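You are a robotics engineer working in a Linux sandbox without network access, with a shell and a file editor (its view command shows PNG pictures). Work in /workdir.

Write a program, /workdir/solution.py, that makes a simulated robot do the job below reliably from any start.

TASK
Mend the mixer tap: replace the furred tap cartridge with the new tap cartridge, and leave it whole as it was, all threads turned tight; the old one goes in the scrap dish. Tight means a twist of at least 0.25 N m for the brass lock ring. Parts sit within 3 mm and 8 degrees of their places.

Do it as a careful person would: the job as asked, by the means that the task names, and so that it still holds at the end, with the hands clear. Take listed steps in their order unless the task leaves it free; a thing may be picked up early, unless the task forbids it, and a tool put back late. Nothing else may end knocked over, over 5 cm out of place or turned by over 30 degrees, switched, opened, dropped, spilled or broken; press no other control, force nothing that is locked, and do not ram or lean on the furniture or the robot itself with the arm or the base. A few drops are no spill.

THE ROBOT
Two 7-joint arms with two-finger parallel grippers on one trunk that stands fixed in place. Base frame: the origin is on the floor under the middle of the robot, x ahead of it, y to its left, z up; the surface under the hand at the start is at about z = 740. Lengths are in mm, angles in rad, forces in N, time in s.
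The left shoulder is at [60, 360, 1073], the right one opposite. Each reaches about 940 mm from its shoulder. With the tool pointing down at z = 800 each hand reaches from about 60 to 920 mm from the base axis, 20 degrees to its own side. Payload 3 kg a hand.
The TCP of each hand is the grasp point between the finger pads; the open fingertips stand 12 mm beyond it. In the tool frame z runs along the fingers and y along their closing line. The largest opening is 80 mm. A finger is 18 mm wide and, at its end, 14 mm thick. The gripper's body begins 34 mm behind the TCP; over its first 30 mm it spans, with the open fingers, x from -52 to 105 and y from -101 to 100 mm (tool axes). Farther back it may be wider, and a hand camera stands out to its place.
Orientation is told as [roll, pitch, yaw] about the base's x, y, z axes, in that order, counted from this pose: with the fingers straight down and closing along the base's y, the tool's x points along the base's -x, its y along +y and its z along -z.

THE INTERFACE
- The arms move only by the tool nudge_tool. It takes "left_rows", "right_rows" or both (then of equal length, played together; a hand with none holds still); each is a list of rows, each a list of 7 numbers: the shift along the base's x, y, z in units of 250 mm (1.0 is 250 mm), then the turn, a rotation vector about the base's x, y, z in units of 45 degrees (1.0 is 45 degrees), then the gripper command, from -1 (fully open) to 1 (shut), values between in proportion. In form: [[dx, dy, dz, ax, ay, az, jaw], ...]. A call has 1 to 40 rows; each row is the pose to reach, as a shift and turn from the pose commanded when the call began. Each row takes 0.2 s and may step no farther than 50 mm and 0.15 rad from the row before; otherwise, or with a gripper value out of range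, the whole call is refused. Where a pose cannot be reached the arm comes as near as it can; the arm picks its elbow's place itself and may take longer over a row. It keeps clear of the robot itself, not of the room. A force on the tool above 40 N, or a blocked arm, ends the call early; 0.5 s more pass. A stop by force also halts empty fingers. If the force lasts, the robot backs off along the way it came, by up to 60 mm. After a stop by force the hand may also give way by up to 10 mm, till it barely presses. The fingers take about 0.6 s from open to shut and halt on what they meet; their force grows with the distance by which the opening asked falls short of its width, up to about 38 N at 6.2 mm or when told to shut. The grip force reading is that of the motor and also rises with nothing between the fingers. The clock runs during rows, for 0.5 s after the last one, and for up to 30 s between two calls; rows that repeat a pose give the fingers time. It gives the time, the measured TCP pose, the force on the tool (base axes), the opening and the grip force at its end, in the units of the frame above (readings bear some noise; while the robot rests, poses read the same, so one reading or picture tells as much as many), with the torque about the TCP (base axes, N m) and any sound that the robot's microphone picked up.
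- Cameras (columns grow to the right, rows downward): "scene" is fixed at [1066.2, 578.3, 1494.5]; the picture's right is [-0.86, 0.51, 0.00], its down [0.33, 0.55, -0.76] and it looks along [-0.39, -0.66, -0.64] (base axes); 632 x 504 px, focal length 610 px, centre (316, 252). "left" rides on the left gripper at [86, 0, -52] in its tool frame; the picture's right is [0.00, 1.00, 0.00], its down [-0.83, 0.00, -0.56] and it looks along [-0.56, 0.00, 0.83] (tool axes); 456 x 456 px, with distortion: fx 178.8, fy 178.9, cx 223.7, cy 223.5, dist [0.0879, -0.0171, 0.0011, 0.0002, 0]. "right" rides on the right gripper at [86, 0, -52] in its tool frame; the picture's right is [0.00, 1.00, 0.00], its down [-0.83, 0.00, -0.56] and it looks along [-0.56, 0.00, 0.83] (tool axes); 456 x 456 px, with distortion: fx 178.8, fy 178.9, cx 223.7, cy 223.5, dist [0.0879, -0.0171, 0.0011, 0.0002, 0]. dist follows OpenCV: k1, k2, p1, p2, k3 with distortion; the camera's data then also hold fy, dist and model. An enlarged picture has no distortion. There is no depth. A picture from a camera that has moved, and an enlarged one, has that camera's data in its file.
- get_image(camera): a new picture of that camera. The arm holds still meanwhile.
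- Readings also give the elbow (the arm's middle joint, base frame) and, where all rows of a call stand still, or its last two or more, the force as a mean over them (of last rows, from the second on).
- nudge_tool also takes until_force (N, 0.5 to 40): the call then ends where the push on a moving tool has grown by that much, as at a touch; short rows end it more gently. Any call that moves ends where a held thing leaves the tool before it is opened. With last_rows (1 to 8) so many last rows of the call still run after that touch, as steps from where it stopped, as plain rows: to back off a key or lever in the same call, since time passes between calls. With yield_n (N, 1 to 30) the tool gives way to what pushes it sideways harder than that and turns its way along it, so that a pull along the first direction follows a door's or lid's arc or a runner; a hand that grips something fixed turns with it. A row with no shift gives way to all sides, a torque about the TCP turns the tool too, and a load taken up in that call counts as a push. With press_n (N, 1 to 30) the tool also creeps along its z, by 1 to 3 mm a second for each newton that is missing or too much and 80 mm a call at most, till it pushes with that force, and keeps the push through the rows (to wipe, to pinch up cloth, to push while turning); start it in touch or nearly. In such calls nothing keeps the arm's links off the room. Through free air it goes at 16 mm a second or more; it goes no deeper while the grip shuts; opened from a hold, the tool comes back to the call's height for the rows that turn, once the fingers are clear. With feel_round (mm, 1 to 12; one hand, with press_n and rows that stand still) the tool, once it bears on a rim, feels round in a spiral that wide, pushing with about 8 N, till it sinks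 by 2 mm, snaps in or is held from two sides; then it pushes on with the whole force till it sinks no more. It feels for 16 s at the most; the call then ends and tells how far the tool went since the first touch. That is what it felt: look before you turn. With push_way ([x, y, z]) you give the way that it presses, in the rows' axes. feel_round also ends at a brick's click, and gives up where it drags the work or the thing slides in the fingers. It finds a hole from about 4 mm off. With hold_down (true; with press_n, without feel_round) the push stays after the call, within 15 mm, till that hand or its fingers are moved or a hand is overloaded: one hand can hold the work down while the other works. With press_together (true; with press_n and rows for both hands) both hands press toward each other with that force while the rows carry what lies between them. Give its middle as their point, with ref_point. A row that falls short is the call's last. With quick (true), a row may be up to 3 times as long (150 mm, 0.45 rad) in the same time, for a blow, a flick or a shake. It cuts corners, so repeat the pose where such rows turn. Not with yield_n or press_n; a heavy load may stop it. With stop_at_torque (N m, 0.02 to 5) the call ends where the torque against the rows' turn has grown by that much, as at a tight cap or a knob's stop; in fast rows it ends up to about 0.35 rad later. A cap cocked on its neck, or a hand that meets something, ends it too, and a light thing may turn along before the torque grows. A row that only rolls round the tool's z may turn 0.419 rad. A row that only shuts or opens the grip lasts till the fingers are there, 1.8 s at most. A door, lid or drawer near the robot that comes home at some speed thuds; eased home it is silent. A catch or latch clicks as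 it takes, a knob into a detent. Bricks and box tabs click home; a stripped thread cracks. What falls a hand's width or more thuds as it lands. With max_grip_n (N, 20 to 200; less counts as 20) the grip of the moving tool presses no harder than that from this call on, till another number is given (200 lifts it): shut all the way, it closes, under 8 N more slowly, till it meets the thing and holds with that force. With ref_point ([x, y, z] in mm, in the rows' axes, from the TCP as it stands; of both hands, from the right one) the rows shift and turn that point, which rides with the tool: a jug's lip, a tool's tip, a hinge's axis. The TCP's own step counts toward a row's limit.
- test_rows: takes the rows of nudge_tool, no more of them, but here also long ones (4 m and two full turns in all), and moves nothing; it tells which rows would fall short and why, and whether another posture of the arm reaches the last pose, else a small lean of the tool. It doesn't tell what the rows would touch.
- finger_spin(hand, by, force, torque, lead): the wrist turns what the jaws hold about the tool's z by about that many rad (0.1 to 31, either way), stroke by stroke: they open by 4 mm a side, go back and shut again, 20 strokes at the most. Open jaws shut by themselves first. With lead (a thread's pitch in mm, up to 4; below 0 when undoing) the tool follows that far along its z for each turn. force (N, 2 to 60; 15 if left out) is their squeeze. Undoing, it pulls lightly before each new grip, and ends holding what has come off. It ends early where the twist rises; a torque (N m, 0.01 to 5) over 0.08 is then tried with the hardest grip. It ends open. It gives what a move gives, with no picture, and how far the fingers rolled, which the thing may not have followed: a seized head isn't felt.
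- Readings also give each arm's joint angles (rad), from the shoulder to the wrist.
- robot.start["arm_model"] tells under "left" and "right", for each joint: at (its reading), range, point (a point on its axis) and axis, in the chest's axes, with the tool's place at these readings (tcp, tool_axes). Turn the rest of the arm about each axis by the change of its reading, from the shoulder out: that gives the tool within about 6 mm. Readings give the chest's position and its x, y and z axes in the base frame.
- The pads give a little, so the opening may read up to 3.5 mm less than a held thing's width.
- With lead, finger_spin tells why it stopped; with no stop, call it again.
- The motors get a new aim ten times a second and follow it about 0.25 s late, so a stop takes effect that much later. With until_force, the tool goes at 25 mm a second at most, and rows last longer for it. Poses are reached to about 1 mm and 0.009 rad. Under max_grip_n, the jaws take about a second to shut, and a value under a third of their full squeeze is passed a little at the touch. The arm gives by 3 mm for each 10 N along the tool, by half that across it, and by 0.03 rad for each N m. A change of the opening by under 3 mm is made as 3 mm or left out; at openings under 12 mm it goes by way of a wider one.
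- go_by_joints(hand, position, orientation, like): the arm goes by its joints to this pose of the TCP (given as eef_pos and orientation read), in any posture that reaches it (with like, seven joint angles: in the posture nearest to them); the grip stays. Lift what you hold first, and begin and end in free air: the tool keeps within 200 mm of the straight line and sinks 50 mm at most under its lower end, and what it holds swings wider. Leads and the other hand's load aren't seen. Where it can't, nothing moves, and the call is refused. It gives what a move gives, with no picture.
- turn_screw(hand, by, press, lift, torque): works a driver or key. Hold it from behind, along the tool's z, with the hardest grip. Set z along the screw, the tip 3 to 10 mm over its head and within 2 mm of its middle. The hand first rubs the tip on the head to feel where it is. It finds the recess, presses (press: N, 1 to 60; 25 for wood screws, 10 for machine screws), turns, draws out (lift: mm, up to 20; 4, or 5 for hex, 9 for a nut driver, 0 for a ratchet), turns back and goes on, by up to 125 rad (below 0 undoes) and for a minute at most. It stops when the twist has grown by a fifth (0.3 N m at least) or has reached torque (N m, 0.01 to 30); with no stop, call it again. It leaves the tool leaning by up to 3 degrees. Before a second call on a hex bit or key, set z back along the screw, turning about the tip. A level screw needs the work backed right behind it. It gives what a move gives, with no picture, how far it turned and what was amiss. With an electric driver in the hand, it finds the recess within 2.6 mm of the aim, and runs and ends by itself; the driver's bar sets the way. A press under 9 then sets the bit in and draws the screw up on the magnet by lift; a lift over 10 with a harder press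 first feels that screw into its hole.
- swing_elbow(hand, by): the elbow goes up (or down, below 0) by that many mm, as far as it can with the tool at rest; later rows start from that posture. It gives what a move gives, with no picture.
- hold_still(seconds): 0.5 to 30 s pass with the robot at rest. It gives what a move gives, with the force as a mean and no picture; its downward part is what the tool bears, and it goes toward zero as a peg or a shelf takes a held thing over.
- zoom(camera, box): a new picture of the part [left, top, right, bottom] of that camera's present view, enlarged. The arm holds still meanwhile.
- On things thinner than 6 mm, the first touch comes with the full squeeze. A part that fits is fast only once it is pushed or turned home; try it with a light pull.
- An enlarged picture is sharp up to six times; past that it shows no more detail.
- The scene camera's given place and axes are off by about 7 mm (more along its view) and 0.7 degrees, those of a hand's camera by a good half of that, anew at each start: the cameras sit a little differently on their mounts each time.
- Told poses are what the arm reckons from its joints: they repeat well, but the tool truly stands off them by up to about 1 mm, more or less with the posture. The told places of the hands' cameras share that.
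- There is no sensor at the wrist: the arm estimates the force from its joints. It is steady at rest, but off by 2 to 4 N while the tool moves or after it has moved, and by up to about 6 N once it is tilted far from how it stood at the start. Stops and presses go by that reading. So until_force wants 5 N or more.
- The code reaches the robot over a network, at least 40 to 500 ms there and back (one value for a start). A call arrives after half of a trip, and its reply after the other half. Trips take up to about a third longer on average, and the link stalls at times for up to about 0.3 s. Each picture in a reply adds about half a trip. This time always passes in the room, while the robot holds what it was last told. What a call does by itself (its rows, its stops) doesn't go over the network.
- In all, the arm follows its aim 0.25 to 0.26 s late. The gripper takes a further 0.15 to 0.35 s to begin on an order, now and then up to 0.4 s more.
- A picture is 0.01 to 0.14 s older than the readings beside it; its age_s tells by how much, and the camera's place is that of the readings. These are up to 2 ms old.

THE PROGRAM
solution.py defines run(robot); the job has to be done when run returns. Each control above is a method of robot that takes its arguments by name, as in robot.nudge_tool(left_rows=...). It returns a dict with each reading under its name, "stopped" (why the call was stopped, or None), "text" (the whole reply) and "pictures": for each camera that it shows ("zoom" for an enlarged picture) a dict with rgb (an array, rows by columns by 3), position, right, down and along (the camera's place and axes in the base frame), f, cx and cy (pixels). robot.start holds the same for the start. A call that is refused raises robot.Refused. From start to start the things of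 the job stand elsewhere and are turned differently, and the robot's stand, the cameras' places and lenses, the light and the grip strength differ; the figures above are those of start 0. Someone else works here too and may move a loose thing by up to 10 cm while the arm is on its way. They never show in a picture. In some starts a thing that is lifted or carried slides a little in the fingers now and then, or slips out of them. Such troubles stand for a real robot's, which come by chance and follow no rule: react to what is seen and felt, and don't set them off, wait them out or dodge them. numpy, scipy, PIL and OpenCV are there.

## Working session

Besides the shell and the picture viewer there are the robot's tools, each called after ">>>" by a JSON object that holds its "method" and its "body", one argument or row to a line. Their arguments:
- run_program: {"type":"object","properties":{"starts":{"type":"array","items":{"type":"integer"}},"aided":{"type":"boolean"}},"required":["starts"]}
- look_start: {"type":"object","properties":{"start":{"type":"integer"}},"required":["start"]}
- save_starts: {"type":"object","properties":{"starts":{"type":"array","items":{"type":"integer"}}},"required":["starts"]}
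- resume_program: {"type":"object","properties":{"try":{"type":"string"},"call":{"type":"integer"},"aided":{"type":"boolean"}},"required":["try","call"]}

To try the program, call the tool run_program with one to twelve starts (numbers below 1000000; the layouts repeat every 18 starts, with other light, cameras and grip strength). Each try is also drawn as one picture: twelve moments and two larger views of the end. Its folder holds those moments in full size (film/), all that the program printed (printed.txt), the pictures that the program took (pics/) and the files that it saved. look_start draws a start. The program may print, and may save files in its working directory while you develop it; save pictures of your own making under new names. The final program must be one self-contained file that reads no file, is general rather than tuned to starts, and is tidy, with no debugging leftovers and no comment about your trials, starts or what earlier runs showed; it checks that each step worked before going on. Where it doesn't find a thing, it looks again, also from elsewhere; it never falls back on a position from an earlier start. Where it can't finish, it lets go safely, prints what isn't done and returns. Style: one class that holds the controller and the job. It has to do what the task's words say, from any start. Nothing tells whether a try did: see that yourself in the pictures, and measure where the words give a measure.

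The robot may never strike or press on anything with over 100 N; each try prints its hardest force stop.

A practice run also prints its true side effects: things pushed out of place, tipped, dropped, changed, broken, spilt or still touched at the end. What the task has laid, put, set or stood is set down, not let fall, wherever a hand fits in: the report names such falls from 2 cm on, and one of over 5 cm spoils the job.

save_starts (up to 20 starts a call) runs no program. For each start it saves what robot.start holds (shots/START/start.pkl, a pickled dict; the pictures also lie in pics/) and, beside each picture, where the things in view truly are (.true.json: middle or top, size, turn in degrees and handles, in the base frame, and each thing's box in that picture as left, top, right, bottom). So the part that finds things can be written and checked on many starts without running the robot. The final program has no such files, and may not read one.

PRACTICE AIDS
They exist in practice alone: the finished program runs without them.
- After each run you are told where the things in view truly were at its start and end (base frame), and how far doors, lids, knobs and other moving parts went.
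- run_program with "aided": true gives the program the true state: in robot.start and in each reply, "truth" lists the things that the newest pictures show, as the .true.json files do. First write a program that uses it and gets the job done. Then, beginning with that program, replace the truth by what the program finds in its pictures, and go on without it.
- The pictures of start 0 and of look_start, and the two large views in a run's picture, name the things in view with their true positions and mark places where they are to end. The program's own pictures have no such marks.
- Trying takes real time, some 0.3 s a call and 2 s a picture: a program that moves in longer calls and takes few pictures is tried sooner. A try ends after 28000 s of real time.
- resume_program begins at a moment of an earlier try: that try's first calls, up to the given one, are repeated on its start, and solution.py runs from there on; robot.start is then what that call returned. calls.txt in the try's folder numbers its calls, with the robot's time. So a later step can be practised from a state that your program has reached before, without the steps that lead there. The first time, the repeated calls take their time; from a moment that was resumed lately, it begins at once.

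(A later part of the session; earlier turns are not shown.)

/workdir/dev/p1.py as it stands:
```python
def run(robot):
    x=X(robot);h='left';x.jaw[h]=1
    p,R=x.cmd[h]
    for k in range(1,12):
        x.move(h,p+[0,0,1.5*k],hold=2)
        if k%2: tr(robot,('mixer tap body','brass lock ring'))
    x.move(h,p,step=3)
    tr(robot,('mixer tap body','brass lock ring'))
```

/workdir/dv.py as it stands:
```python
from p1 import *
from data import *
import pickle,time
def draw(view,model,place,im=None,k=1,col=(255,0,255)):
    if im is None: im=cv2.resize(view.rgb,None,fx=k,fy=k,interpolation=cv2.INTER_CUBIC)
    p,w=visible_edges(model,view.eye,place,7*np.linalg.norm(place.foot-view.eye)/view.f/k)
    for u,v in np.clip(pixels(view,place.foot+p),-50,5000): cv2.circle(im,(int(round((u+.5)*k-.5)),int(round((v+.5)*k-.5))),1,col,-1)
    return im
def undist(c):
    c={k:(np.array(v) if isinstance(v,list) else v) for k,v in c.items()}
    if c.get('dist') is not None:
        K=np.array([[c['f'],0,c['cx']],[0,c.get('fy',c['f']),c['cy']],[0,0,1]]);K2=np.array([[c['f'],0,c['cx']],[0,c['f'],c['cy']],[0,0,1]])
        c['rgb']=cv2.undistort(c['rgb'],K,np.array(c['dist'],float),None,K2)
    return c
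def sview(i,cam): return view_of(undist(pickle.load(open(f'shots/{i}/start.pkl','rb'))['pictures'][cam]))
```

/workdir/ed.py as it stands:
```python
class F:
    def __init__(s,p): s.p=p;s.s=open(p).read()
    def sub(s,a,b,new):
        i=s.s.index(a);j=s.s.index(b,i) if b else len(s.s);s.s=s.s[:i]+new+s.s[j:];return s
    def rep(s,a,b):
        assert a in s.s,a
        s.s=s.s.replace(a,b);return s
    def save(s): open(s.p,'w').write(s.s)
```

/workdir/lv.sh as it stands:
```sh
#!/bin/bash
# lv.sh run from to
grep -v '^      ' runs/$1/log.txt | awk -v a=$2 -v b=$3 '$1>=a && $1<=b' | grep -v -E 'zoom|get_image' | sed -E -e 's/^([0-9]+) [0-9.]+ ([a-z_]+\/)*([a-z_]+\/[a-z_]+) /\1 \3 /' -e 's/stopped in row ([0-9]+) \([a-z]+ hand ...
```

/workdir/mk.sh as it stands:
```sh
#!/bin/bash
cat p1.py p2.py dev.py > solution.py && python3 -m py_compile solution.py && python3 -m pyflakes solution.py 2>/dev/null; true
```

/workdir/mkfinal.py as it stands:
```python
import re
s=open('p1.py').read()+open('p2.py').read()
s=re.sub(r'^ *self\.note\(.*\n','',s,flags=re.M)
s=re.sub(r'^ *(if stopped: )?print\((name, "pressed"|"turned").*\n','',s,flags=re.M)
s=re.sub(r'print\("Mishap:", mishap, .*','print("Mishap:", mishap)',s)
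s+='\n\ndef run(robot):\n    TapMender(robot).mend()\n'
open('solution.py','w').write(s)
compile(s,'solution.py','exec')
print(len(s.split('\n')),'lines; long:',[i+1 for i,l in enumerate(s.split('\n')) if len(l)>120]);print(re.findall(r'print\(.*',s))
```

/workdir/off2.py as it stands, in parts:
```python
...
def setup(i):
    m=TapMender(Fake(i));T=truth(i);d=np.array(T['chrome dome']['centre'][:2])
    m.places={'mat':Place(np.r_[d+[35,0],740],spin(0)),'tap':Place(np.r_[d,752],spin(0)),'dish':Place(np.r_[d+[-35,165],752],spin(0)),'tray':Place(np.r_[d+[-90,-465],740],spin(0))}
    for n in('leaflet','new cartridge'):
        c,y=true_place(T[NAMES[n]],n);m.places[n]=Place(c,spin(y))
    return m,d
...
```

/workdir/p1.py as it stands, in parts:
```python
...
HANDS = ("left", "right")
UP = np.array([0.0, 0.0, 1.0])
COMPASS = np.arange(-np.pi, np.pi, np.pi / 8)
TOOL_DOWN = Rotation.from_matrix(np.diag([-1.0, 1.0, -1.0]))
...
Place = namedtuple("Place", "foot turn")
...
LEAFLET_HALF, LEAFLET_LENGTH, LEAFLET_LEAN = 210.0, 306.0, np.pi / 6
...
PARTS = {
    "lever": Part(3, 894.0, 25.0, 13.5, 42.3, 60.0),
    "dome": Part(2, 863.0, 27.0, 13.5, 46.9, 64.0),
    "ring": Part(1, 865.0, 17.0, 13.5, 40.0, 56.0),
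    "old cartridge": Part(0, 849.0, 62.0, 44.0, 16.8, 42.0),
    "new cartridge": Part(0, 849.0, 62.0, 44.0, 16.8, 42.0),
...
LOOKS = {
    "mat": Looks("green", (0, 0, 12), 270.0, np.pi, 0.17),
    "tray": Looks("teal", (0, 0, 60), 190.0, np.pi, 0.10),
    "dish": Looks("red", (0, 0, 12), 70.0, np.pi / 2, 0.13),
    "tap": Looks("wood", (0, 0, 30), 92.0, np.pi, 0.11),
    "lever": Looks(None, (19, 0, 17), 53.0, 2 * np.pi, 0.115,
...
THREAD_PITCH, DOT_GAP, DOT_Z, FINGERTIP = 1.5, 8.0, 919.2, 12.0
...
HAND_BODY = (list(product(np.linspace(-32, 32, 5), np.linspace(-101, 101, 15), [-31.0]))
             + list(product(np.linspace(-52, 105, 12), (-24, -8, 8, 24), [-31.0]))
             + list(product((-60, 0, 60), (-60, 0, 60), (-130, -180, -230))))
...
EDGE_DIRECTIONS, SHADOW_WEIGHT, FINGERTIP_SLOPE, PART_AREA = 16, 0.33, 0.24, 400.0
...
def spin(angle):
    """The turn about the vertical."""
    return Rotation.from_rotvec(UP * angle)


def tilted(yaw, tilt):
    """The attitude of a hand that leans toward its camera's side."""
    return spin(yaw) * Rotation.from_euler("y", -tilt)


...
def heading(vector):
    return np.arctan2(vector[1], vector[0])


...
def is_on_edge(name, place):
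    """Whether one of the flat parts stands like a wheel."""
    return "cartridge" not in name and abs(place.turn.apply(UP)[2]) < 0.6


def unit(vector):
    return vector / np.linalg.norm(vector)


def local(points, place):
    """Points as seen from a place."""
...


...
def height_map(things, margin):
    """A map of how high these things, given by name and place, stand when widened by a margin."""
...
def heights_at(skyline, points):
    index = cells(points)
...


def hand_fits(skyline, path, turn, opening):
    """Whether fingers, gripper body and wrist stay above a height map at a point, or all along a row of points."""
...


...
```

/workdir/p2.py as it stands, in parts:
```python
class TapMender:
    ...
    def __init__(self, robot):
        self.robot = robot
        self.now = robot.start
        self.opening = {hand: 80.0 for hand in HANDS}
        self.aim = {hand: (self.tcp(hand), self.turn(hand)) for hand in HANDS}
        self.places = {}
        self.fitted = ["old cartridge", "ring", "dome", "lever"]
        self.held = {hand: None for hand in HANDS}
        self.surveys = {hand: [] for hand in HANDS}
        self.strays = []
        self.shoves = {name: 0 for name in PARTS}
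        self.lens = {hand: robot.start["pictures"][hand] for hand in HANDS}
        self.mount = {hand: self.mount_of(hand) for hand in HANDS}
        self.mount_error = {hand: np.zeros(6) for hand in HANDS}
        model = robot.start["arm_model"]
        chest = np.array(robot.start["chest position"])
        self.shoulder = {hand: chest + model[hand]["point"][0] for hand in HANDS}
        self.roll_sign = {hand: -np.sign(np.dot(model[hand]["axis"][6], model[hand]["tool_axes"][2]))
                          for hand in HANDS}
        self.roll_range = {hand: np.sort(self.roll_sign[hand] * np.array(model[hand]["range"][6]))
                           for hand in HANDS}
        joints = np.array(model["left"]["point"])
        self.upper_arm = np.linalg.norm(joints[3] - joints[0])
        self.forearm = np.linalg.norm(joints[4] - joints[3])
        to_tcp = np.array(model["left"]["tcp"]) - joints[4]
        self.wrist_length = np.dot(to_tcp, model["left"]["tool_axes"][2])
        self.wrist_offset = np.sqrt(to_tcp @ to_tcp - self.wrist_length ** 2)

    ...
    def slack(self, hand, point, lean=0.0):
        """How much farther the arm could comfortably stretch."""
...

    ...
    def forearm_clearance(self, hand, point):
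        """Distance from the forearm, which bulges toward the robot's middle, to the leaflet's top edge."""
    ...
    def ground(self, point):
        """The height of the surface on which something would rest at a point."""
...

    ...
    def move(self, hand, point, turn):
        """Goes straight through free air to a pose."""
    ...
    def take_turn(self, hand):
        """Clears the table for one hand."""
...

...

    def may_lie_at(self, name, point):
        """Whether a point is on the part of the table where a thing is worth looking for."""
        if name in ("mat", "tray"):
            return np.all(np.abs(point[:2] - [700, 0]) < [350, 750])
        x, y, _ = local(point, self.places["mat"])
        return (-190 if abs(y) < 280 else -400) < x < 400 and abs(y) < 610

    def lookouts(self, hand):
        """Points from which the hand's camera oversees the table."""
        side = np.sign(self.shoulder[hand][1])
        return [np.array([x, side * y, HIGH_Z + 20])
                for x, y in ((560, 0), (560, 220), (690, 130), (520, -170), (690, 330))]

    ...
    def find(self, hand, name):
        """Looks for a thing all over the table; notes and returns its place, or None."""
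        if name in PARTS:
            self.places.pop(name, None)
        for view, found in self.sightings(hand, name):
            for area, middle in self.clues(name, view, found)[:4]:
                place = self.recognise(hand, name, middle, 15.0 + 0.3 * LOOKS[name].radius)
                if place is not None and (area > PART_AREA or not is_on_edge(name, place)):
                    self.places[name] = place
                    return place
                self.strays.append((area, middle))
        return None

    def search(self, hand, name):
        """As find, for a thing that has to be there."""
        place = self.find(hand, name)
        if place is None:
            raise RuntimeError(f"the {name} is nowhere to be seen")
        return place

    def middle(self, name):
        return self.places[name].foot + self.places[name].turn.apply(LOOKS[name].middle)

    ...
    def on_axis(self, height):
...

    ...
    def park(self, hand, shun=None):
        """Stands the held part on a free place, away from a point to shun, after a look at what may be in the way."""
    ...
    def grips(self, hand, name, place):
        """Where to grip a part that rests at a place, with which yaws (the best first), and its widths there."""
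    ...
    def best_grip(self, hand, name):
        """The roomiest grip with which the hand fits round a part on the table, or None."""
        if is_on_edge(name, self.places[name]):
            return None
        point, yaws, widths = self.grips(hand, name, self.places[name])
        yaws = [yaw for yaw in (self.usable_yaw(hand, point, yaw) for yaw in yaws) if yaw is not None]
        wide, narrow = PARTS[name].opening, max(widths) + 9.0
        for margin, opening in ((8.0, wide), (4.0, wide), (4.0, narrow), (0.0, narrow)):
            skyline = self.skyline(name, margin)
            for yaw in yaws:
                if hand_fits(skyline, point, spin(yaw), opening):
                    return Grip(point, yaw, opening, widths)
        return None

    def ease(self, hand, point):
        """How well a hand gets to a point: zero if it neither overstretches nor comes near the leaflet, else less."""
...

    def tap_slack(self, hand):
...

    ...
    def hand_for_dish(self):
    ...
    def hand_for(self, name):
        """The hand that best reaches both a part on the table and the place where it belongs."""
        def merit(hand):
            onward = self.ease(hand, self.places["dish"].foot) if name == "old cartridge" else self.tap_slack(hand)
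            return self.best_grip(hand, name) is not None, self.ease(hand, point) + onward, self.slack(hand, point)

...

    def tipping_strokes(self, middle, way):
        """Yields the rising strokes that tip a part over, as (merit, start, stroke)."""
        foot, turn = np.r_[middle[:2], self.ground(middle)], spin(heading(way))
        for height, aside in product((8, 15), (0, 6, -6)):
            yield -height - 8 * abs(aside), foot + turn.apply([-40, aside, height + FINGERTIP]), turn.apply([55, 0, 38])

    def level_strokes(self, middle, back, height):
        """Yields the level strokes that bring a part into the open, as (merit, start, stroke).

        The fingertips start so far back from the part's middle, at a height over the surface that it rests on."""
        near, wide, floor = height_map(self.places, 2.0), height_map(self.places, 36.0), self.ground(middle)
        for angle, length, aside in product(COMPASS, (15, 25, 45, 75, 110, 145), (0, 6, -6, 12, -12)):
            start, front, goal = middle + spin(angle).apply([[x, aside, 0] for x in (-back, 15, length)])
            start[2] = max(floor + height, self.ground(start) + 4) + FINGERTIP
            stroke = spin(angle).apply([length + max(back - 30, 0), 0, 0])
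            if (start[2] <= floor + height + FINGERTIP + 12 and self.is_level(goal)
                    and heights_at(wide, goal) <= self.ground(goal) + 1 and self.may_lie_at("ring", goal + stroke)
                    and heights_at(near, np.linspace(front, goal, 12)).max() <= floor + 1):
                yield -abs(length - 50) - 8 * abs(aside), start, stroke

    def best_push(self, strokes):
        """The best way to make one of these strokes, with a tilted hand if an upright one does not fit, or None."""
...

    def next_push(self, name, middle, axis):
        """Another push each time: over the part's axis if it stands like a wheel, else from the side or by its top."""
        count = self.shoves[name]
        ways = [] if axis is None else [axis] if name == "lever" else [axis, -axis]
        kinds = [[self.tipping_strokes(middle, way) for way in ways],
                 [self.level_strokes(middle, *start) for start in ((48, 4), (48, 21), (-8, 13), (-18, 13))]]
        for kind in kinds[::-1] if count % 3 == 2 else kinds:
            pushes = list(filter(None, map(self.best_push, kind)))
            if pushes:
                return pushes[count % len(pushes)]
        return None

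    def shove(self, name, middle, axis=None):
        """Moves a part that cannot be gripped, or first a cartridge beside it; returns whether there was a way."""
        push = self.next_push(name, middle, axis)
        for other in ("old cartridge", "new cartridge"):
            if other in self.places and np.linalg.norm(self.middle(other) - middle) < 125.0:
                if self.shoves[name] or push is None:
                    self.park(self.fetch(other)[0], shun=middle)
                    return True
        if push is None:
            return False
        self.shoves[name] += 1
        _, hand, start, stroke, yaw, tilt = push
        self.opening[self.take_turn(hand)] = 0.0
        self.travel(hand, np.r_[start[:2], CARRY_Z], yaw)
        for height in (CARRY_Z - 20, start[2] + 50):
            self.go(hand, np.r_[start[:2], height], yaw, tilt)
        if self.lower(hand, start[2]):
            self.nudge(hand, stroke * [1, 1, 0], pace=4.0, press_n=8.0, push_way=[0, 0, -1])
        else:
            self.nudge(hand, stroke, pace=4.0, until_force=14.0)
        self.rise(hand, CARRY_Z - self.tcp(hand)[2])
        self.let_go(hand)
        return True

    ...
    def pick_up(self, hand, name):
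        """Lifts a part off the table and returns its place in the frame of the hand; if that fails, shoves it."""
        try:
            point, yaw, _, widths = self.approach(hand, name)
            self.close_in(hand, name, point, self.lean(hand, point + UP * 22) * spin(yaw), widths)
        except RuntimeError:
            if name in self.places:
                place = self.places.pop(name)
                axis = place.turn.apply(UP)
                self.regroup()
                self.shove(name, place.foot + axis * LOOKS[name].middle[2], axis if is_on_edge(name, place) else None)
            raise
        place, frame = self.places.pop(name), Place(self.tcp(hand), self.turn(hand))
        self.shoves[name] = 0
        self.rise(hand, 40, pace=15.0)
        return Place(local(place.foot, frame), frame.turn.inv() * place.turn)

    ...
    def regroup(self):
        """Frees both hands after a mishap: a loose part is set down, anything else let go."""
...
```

```bash
cd /workdir && g() { echo "== $1"; ./lv.sh 038_start$1 $2 $3 130 | grep -E "SHOVE|MISHAP|NOTE recognise $4" | grep -vE "NOTE.* 0\.0[0-9] "; }; g 378 618 637 ring; g 382 697 775 lever; g 391 396 428 ring; g 395 1020 1056 lever; g 380 465 483 lever; python3 t9.py 038_start378:$(grep -E "NOTE recognise ring 0\.[12]" runs/038_start378/log.txt | awk '$1>618{print $1}' | head -1) 038_start382:$(grep -E "NOTE recognise lever 0\.[12]" runs/038_start382/log.txt | awk '$1>730{print $1}' | head -1) 038_start391:$(grep -E "NOTE recognise ring 0\.[1234]" runs/038_start391/log.txt | awk '$1>412{print $1}' | head -1) 038_start395:$(grep -E "NOTE recognise lever 0\.[12]" runs/038_start395/log.txt | awk '$1>1020{print $1}' | head -1)
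```

```text
== 378
627 NOTE recognise ring 0.15 [632.8  10.7 760.3] yaw -2.8 up 0.0 err [-87.2 299.7] 0.0 (old truth)
630 SHOVE ring [-131  -29  760] [-52,-328,748]t180
630 MISHAP the ring cannot be gripped as it lies
635 NOTE recognise ring 0.16 [632.4  13.2 760.3] yaw -3.4 up 0.0 err [-87.6 302.2] 0.0 (old truth)
637 SHOVE ring [-131  -26  760] [-52,-328,748]t180
637 MISHAP the ring cannot be gripped as it lies
== 382
706 NOTE recognise lever 0.13 [588.3 203.9 773.1] yaw -80.6 up 0.0 err [-221.8  363.3] 36.4
709 SHOVE lever [-117  165  773] [75,-220,765]t158
726 MISHAP the lever cannot be gripped as it lies
734 NOTE recognise lever 0.11 [ 740.3 -234.6  766.2] yaw 173.8 up -1.0 err [-69.7 -75.2] -69.2
747 NOTE recognise lever 0.12 [588.7 204.7 773.1] yaw -81.0 up 0.0 err [-221.4  364. ] 36.0
750 SHOVE lever [-117  166  773] [75,-220,765]t159
750 MISHAP the lever cannot be gripped as it lies
755 NOTE recognise lever 0.10 [591.3 187.6 777.1] yaw -82.7 up 0.0 err [-218.7  346.9] 34.3
770 NOTE recognise lever 0.14 [589.4 183.3 773.1] yaw 81.8 up 0.0 err [-220.6  342.7] -161.2
773 SHOVE lever [-116  146  773] [75,-220,765]t159
773 MISHAP the lever cannot be gripped as it lies
== 391
396 MISHAP the ring cannot be gripped as it lies
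402 NOTE recognise ring 0.23 [759.5 -66.4 769. ] yaw 7.8 up -1.0 err [-2.5 -0.4] 0.0
404 SHOVE ring [ 85 -56 760] [88,-56,760]t180
412 MISHAP the ring cannot be gripped as it lies
418 NOTE recognise ring 0.29 [767.6 -51.5 769. ] yaw 7.0 up -1.0 err [-1.4  0.5] 0.0
420 SHOVE ring [ 94 -42 760] [95,-42,760]t180
420 MISHAP the ring cannot be gripped as it lies
425 NOTE recognise ring 0.30 [767.6 -51.5 769. ] yaw 1.1 up -1.0 err [-1.4  0.5] 0.0
427 SHOVE ring [ 94 -41 760] [95,-42,760]t180
427 MISHAP the ring cannot be gripped as it lies
== 395
1030 NOTE recognise lever 0.12 [ 600.2 -150.1  761.1] yaw 82.1 up 0.0 err [-160.3 -377.1] 82.1
1032 SHOVE lever [-158 -190  761] [11,185,792]t27
1032 MISHAP the lever cannot be gripped as it lies
1039 NOTE recognise lever 0.11 [606.  -43.6 761.1] yaw -91.2 up 0.0 err [-154.5 -270.6] -91.2
1043 NOTE recognise lever 0.11 [766.7 226.9 778.2] yaw 174.5 up -1.0 err [ 6.2 -0.1] 174.5
1053 NOTE recognise lever 0.16 [ 600.9 -150.8  761.1] yaw 82.1 up 0.0 err [-159.6 -377.8] 82.1
1056 SHOVE lever [-157 -191  761] [11,185,792]t27
1056 MISHAP the lever cannot be gripped as it lies
== 380
476 NOTE recognise lever 0.20 [893.9  58.1 740. ] yaw 165.7 up 1.0 err [-2.7  3. ] 0.7
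482 SHOVE lever [270  17 757] [247,21,756]t0
482 MISHAP the left hand cannot reach [894.  58. 812.]
```

View /workdir/tmp/a.png

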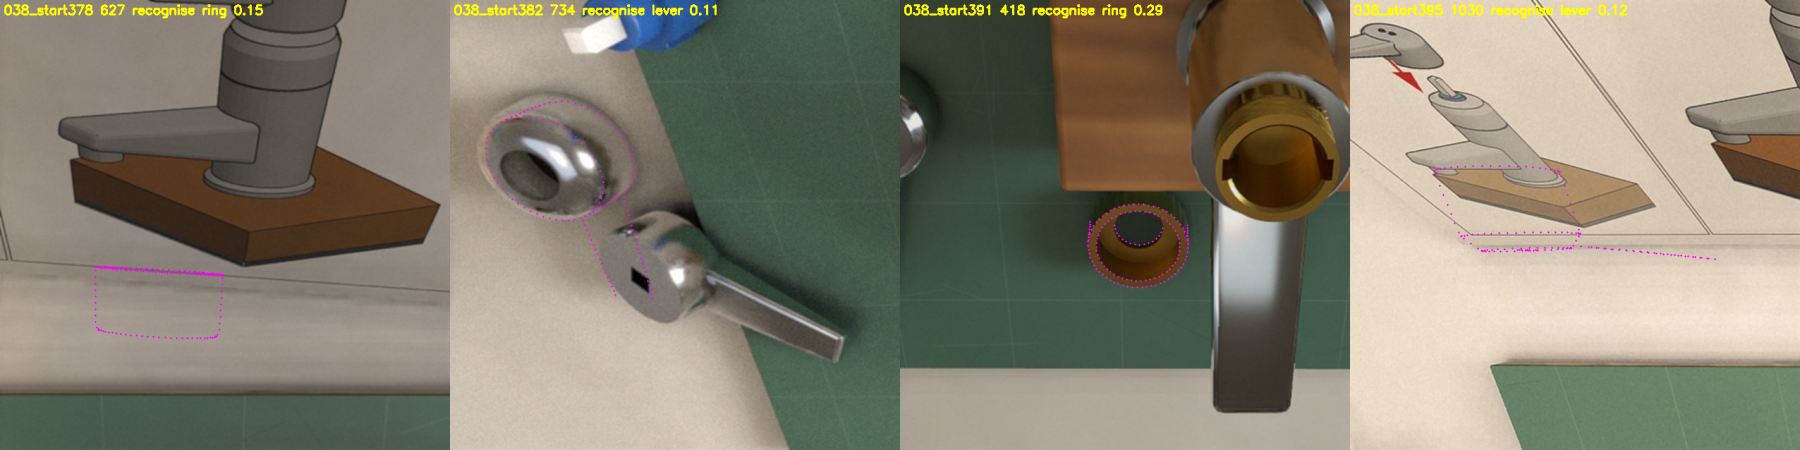

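```bash
cd /workdir && cat > off6.py <<'EOF'
from off2 import *
m,d=setup(13)
m.places['lever']=Place(np.array([742.-26,-156,752]),spin(-0.2));m.places['dome']=Place(np.array([644.,-189,752]),spin(0))
p=np.r_[d+[94,-42],760.]
for st in ((48, 4), (48, 21), (-8, 13), (-18, 13)):
    S=list(m.level_strokes(p,*st));sk=height_map(m.places,2.)
    fit=[(s[1][:2]-d,s[2],y,t) for s in S for t in (0,.45) for y in COMPASS if hand_fits(sk,np.linspace(s[1],s[1]+s[2],12),tilted(y,t),0)]
    print(st,len(S),len(fit),m.best_push(S))
s=np.r_[d+[94,-60],777.]
for t in (0.3,.45,.6):
  turn=tilted(np.pi/2,t);fingers = [(x, side * y, FINGERTIP) for x, side, y in product((-9, 9), (-1, 1), (0, 14))]
  P=s+(turn*TOOL_DOWN).apply(fingers+HAND_BODY);bad=P[:,2]<=heights_at(sk,P);print(t,np.int32(P[bad]-np.r_[d,0])[:5].tolist())
m,d=setup(2)
for h in HANDS: print(h,[round(m.slack(h,np.array([894,58,z]),l)) for z in (765,812,965) for l in (0,.3,.6)],m.forearm_clearance(h,np.array([894,58,765.])))
EOF
python3 off6.py
```

```text
(48, 4) 31 0 None
(48, 21) 31 0 None
(-8, 13) 66 0 None
(-18, 13) 66 36 Push(merit=np.float64(-291.082839268596), hand='right', start=array([785.97485617, -64.0376304 , 777.        ]), stroke=array([  5.74025149, -13.85819299,   0.        ]), yaw=np.float64(1.9634954084936211), tilt=0.45)
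0.3 [[118, -155, 779], [102, -155, 779], [86, -155, 779], [70, -155, 779], [102, -169, 775]]
0.45 [[70, -129, 777], [86, -142, 771], [70, -142, 771], [118, -155, 765], [102, -155, 765]]
0.6 [[70, -128, 767], [70, -140, 759], [118, -152, 751], [102, -152, 751], [86, -152, 751]]
left [-96, -45, -13, -92, -38, -2, -96, -35, 12] 45.99569039049347
right [-141, -90, -57, -137, -83, -47, -141, -81, -34] 44.42687254186488
```

```bash
cd /workdir && cat > e44.py <<'EOF'
from ed import F
f=F('p1.py')
f.rep('''def unit(vector):''','''def hub(name, place):
    """The point halfway up a part's axis."""
    return place.foot + place.turn.apply(UP * LOOKS[name].middle[2])


def unit(vector):''')
f.save()
f=F('p2.py')
f.rep('self.shoves = {name: 0 for name in PARTS}','self.shoves = {name: [] for name in LOOKS}')
f.sub('    def may_lie_at(self, name, point):','    def lookouts','''    def is_on_table(self, point):
        """Whether a point is on the part of the table round the mat, and not on or under the leaflet."""
        x, y, _ = local(point, self.places["mat"])
        ahead, along, _ = local(point, self.places["leaflet"]) if "leaflet" in self.places else (x + 190, 0, 0)
        return abs(x) < 400 and abs(y) < 610 and (ahead > 10 or abs(along) > LEAFLET_HALF + 20)

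    def may_lie_at(self, name, point):
        """Whether a thing is worth looking for at a point; it is not where pushes have found nothing to move."""
        if name in ("mat", "tray"):
            return np.all(np.abs(point[:2] - [700, 0]) < [350, 750])
        return self.is_on_table(point) and sum(np.hypot(*(point - spot)[:2]) < 12 for spot in self.shoves[name]) < 4

''')
f.rep('self.may_lie_at("ring", goal + stroke)','self.is_on_table(goal + stroke)')
f.rep('''                if place is not None and (area > PART_AREA or not is_on_edge(name, place)):
                    self.places[name] = place
                    return place
                self.strays.append((area, middle))
''','''                if place is None:
                    self.strays.append((area, middle))
                elif self.may_lie_at(name, hub(name, place)) and (area > PART_AREA or not is_on_edge(name, place)):
                    self.places[name] = place
                    return place
''')
f.rep('''        if is_on_edge(name, self.places[name]):
            return None
        point, yaws, widths = self.grips(hand, name, self.places[name])
''','''        point, yaws, widths = self.grips(hand, name, self.places[name])
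        if is_on_edge(name, self.places[name]) or self.ease(hand, point) < -250:
            return None
''')
f.rep('''            onward = self.ease(hand, self.places["dish"].foot) if name == "old cartridge" else self.tap_slack(hand)
''','''            onward = -60 * (hand != self.hand_for_dish()) if name == "old cartridge" else self.tap_slack(hand)
''')
f.sub('    def tipping_strokes(self','    def level_strokes','''    def tipping_strokes(self, middle, ways):
        """Yields the rising strokes that tip a part over one of these ways, as (merit, start, stroke)."""
        foot, outward = np.r_[middle[:2], self.ground(middle)], unit(middle - self.on_axis(middle[2]))
        for way, height, aside in product(ways, (8, 15), (0, 6, -6)):
            start, stroke = spin(heading(way)).apply([[-40, aside, height + FINGERTIP], [55, 0, 38]])
            yield 60 * way @ outward - height - 8 * abs(aside), foot + start, stroke

''')
f.sub('    def next_push(self','        _, hand, start, stroke, yaw, tilt = push','''    def next_push(self, name, middle, axis):
        """Another push each time: over the part's axis if it stands like a wheel, else from the side or by its top."""
        count = len(self.shoves[name])
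        ways = [] if axis is None else [axis] if name == "lever" else [axis, -axis]
        tipping = self.best_push(self.tipping_strokes(middle, ways))
        if tipping and count % 3 < 2:
            return tipping
        starts = ((48, 4), (48, 21), (-8, 13), (-18, 13))
        pushes = list(filter(None, (self.best_push(self.level_strokes(middle, *start)) for start in starts)))
        return pushes[count % len(pushes)] if pushes else tipping

    def shove(self, name, middle, axis=None):
        """Moves a part that cannot be gripped, or first a cartridge beside it; returns whether there was a way."""
        push = self.next_push(name, middle, axis)
        for other in ("old cartridge", "new cartridge"):
            if other in self.places and np.linalg.norm(self.middle(other) - middle) < 125.0:
                if self.shoves[name] or push is None:
                    hand = self.take_turn(self.hand_for(other))
                    self.pick_up(hand, other)
                    self.park(hand, shun=middle)
                    return True
        self.shoves[name] += [middle] * (1 if push else 4)
        if push is None:
            return False
''')
f.rep('''                axis = place.turn.apply(UP)
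                self.regroup()
                self.shove(name, place.foot + axis * LOOKS[name].middle[2], axis if is_on_edge(name, place) else None)
''','''                self.regroup()
                self.shove(name, hub(name, place), place.turn.apply(UP) if is_on_edge(name, place) else None)
''')
f.rep('self.shoves[name] = 0','self.shoves[name] = []')
f.save()
EOF
python3 e44.py && ./mk.sh && python3 off6.py | head -5 && grep -n "def locate" -A18 p2.py
```

```text
(48, 4) 31 0 None
(48, 21) 31 0 None
(-8, 13) 66 0 None
(-18, 13) 66 36 Push(merit=np.float64(-291.082839268596), hand='right', start=array([785.97485617, -64.0376304 , 777.        ]), stroke=array([  5.74025149, -13.85819299,   0.        ]), yaw=np.float64(1.9634954084936211), tilt=0.45)
0.3 [[118, -155, 779], [102, -155, 779], [86, -155, 779], [70, -155, 779], [102, -169, 775]]
828:    def locate(self, name):
829-        """Notes where a part has got to that has slipped away: on the table, or else back on the tap."""
830-        if name in self.fitted or name in self.places:
831-            return
832-        for _ in range(3):
833-            self.strays = []
834-            if any(self.find(self.take_turn(hand), name) for hand in sorted(HANDS, key=self.is_withdrawn)):
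835-                return
836-            area, largest = max(self.strays, key=lambda stray: stray[0], default=(0.0, None))
837-            seen = [middle for _, middle in self.strays if np.linalg.norm(middle - largest) < 30.0]
838-            if area < PART_AREA or not self.shove(name, np.mean(seen, axis=0)):
839-                break
840-        if len(self.fitted) != PARTS[name].layer:
841-            raise RuntimeError(f"the {name} is nowhere to be seen")
842-        self.fitted.append(name)
843-
844-    def take_off(self, name):
845-        """Sees to it that a part is off the tap and on the table."""
846-        self.locate(name)
```

```bash
cd /workdir && cat > e45.py <<'EOF'
from ed import F
f=F('p2.py')
f.sub('    def is_on_table(self, point):','    def lookouts','''    def is_on_table(self, point):
        """Whether a point is on the table round the mat, and not on or under the leaflet."""
        x, y, _ = local(point, self.places["mat"])
        ahead, along, _ = local(point, self.places["leaflet"])
        return abs(x) < 400 and abs(y) < 610 and (ahead > 5 or abs(along) > LEAFLET_HALF + 20)

    def may_lie_at(self, name, point):
        """Whether a thing is worth looking for at a point; a part is not where pushing has been of no use."""
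        if name in PARTS:
            return self.is_on_table(point) and sum(np.hypot(*(point - spot)[:2]) < 12 for spot in self.shoves[name]) < 4
        if name in ("mat", "tray"):
            return np.all(np.abs(point[:2] - [700, 0]) < [350, 750])
        x, y, _ = local(point, self.places["mat"])
        return -190 < x < 400 and abs(y) < 610

''')
f.rep('self.shoves = {name: [] for name in LOOKS}','self.shoves = {name: [] for name in PARTS}')
f.rep('''                break
        if len(self.fitted) != PARTS[name].layer:''','''                break
        self.shoves[name] = []
        if len(self.fitted) != PARTS[name].layer:''')
f.save()
EOF
python3 e45.py && python3 mkfinal.py && cp solution.py keep_039.py
```

```text
1484 lines; long: []
['print("Mishap:", mishap)', 'print("Not done: " + ", ".join(step[0] for step in steps) if steps else "The tap is mended.")']
```

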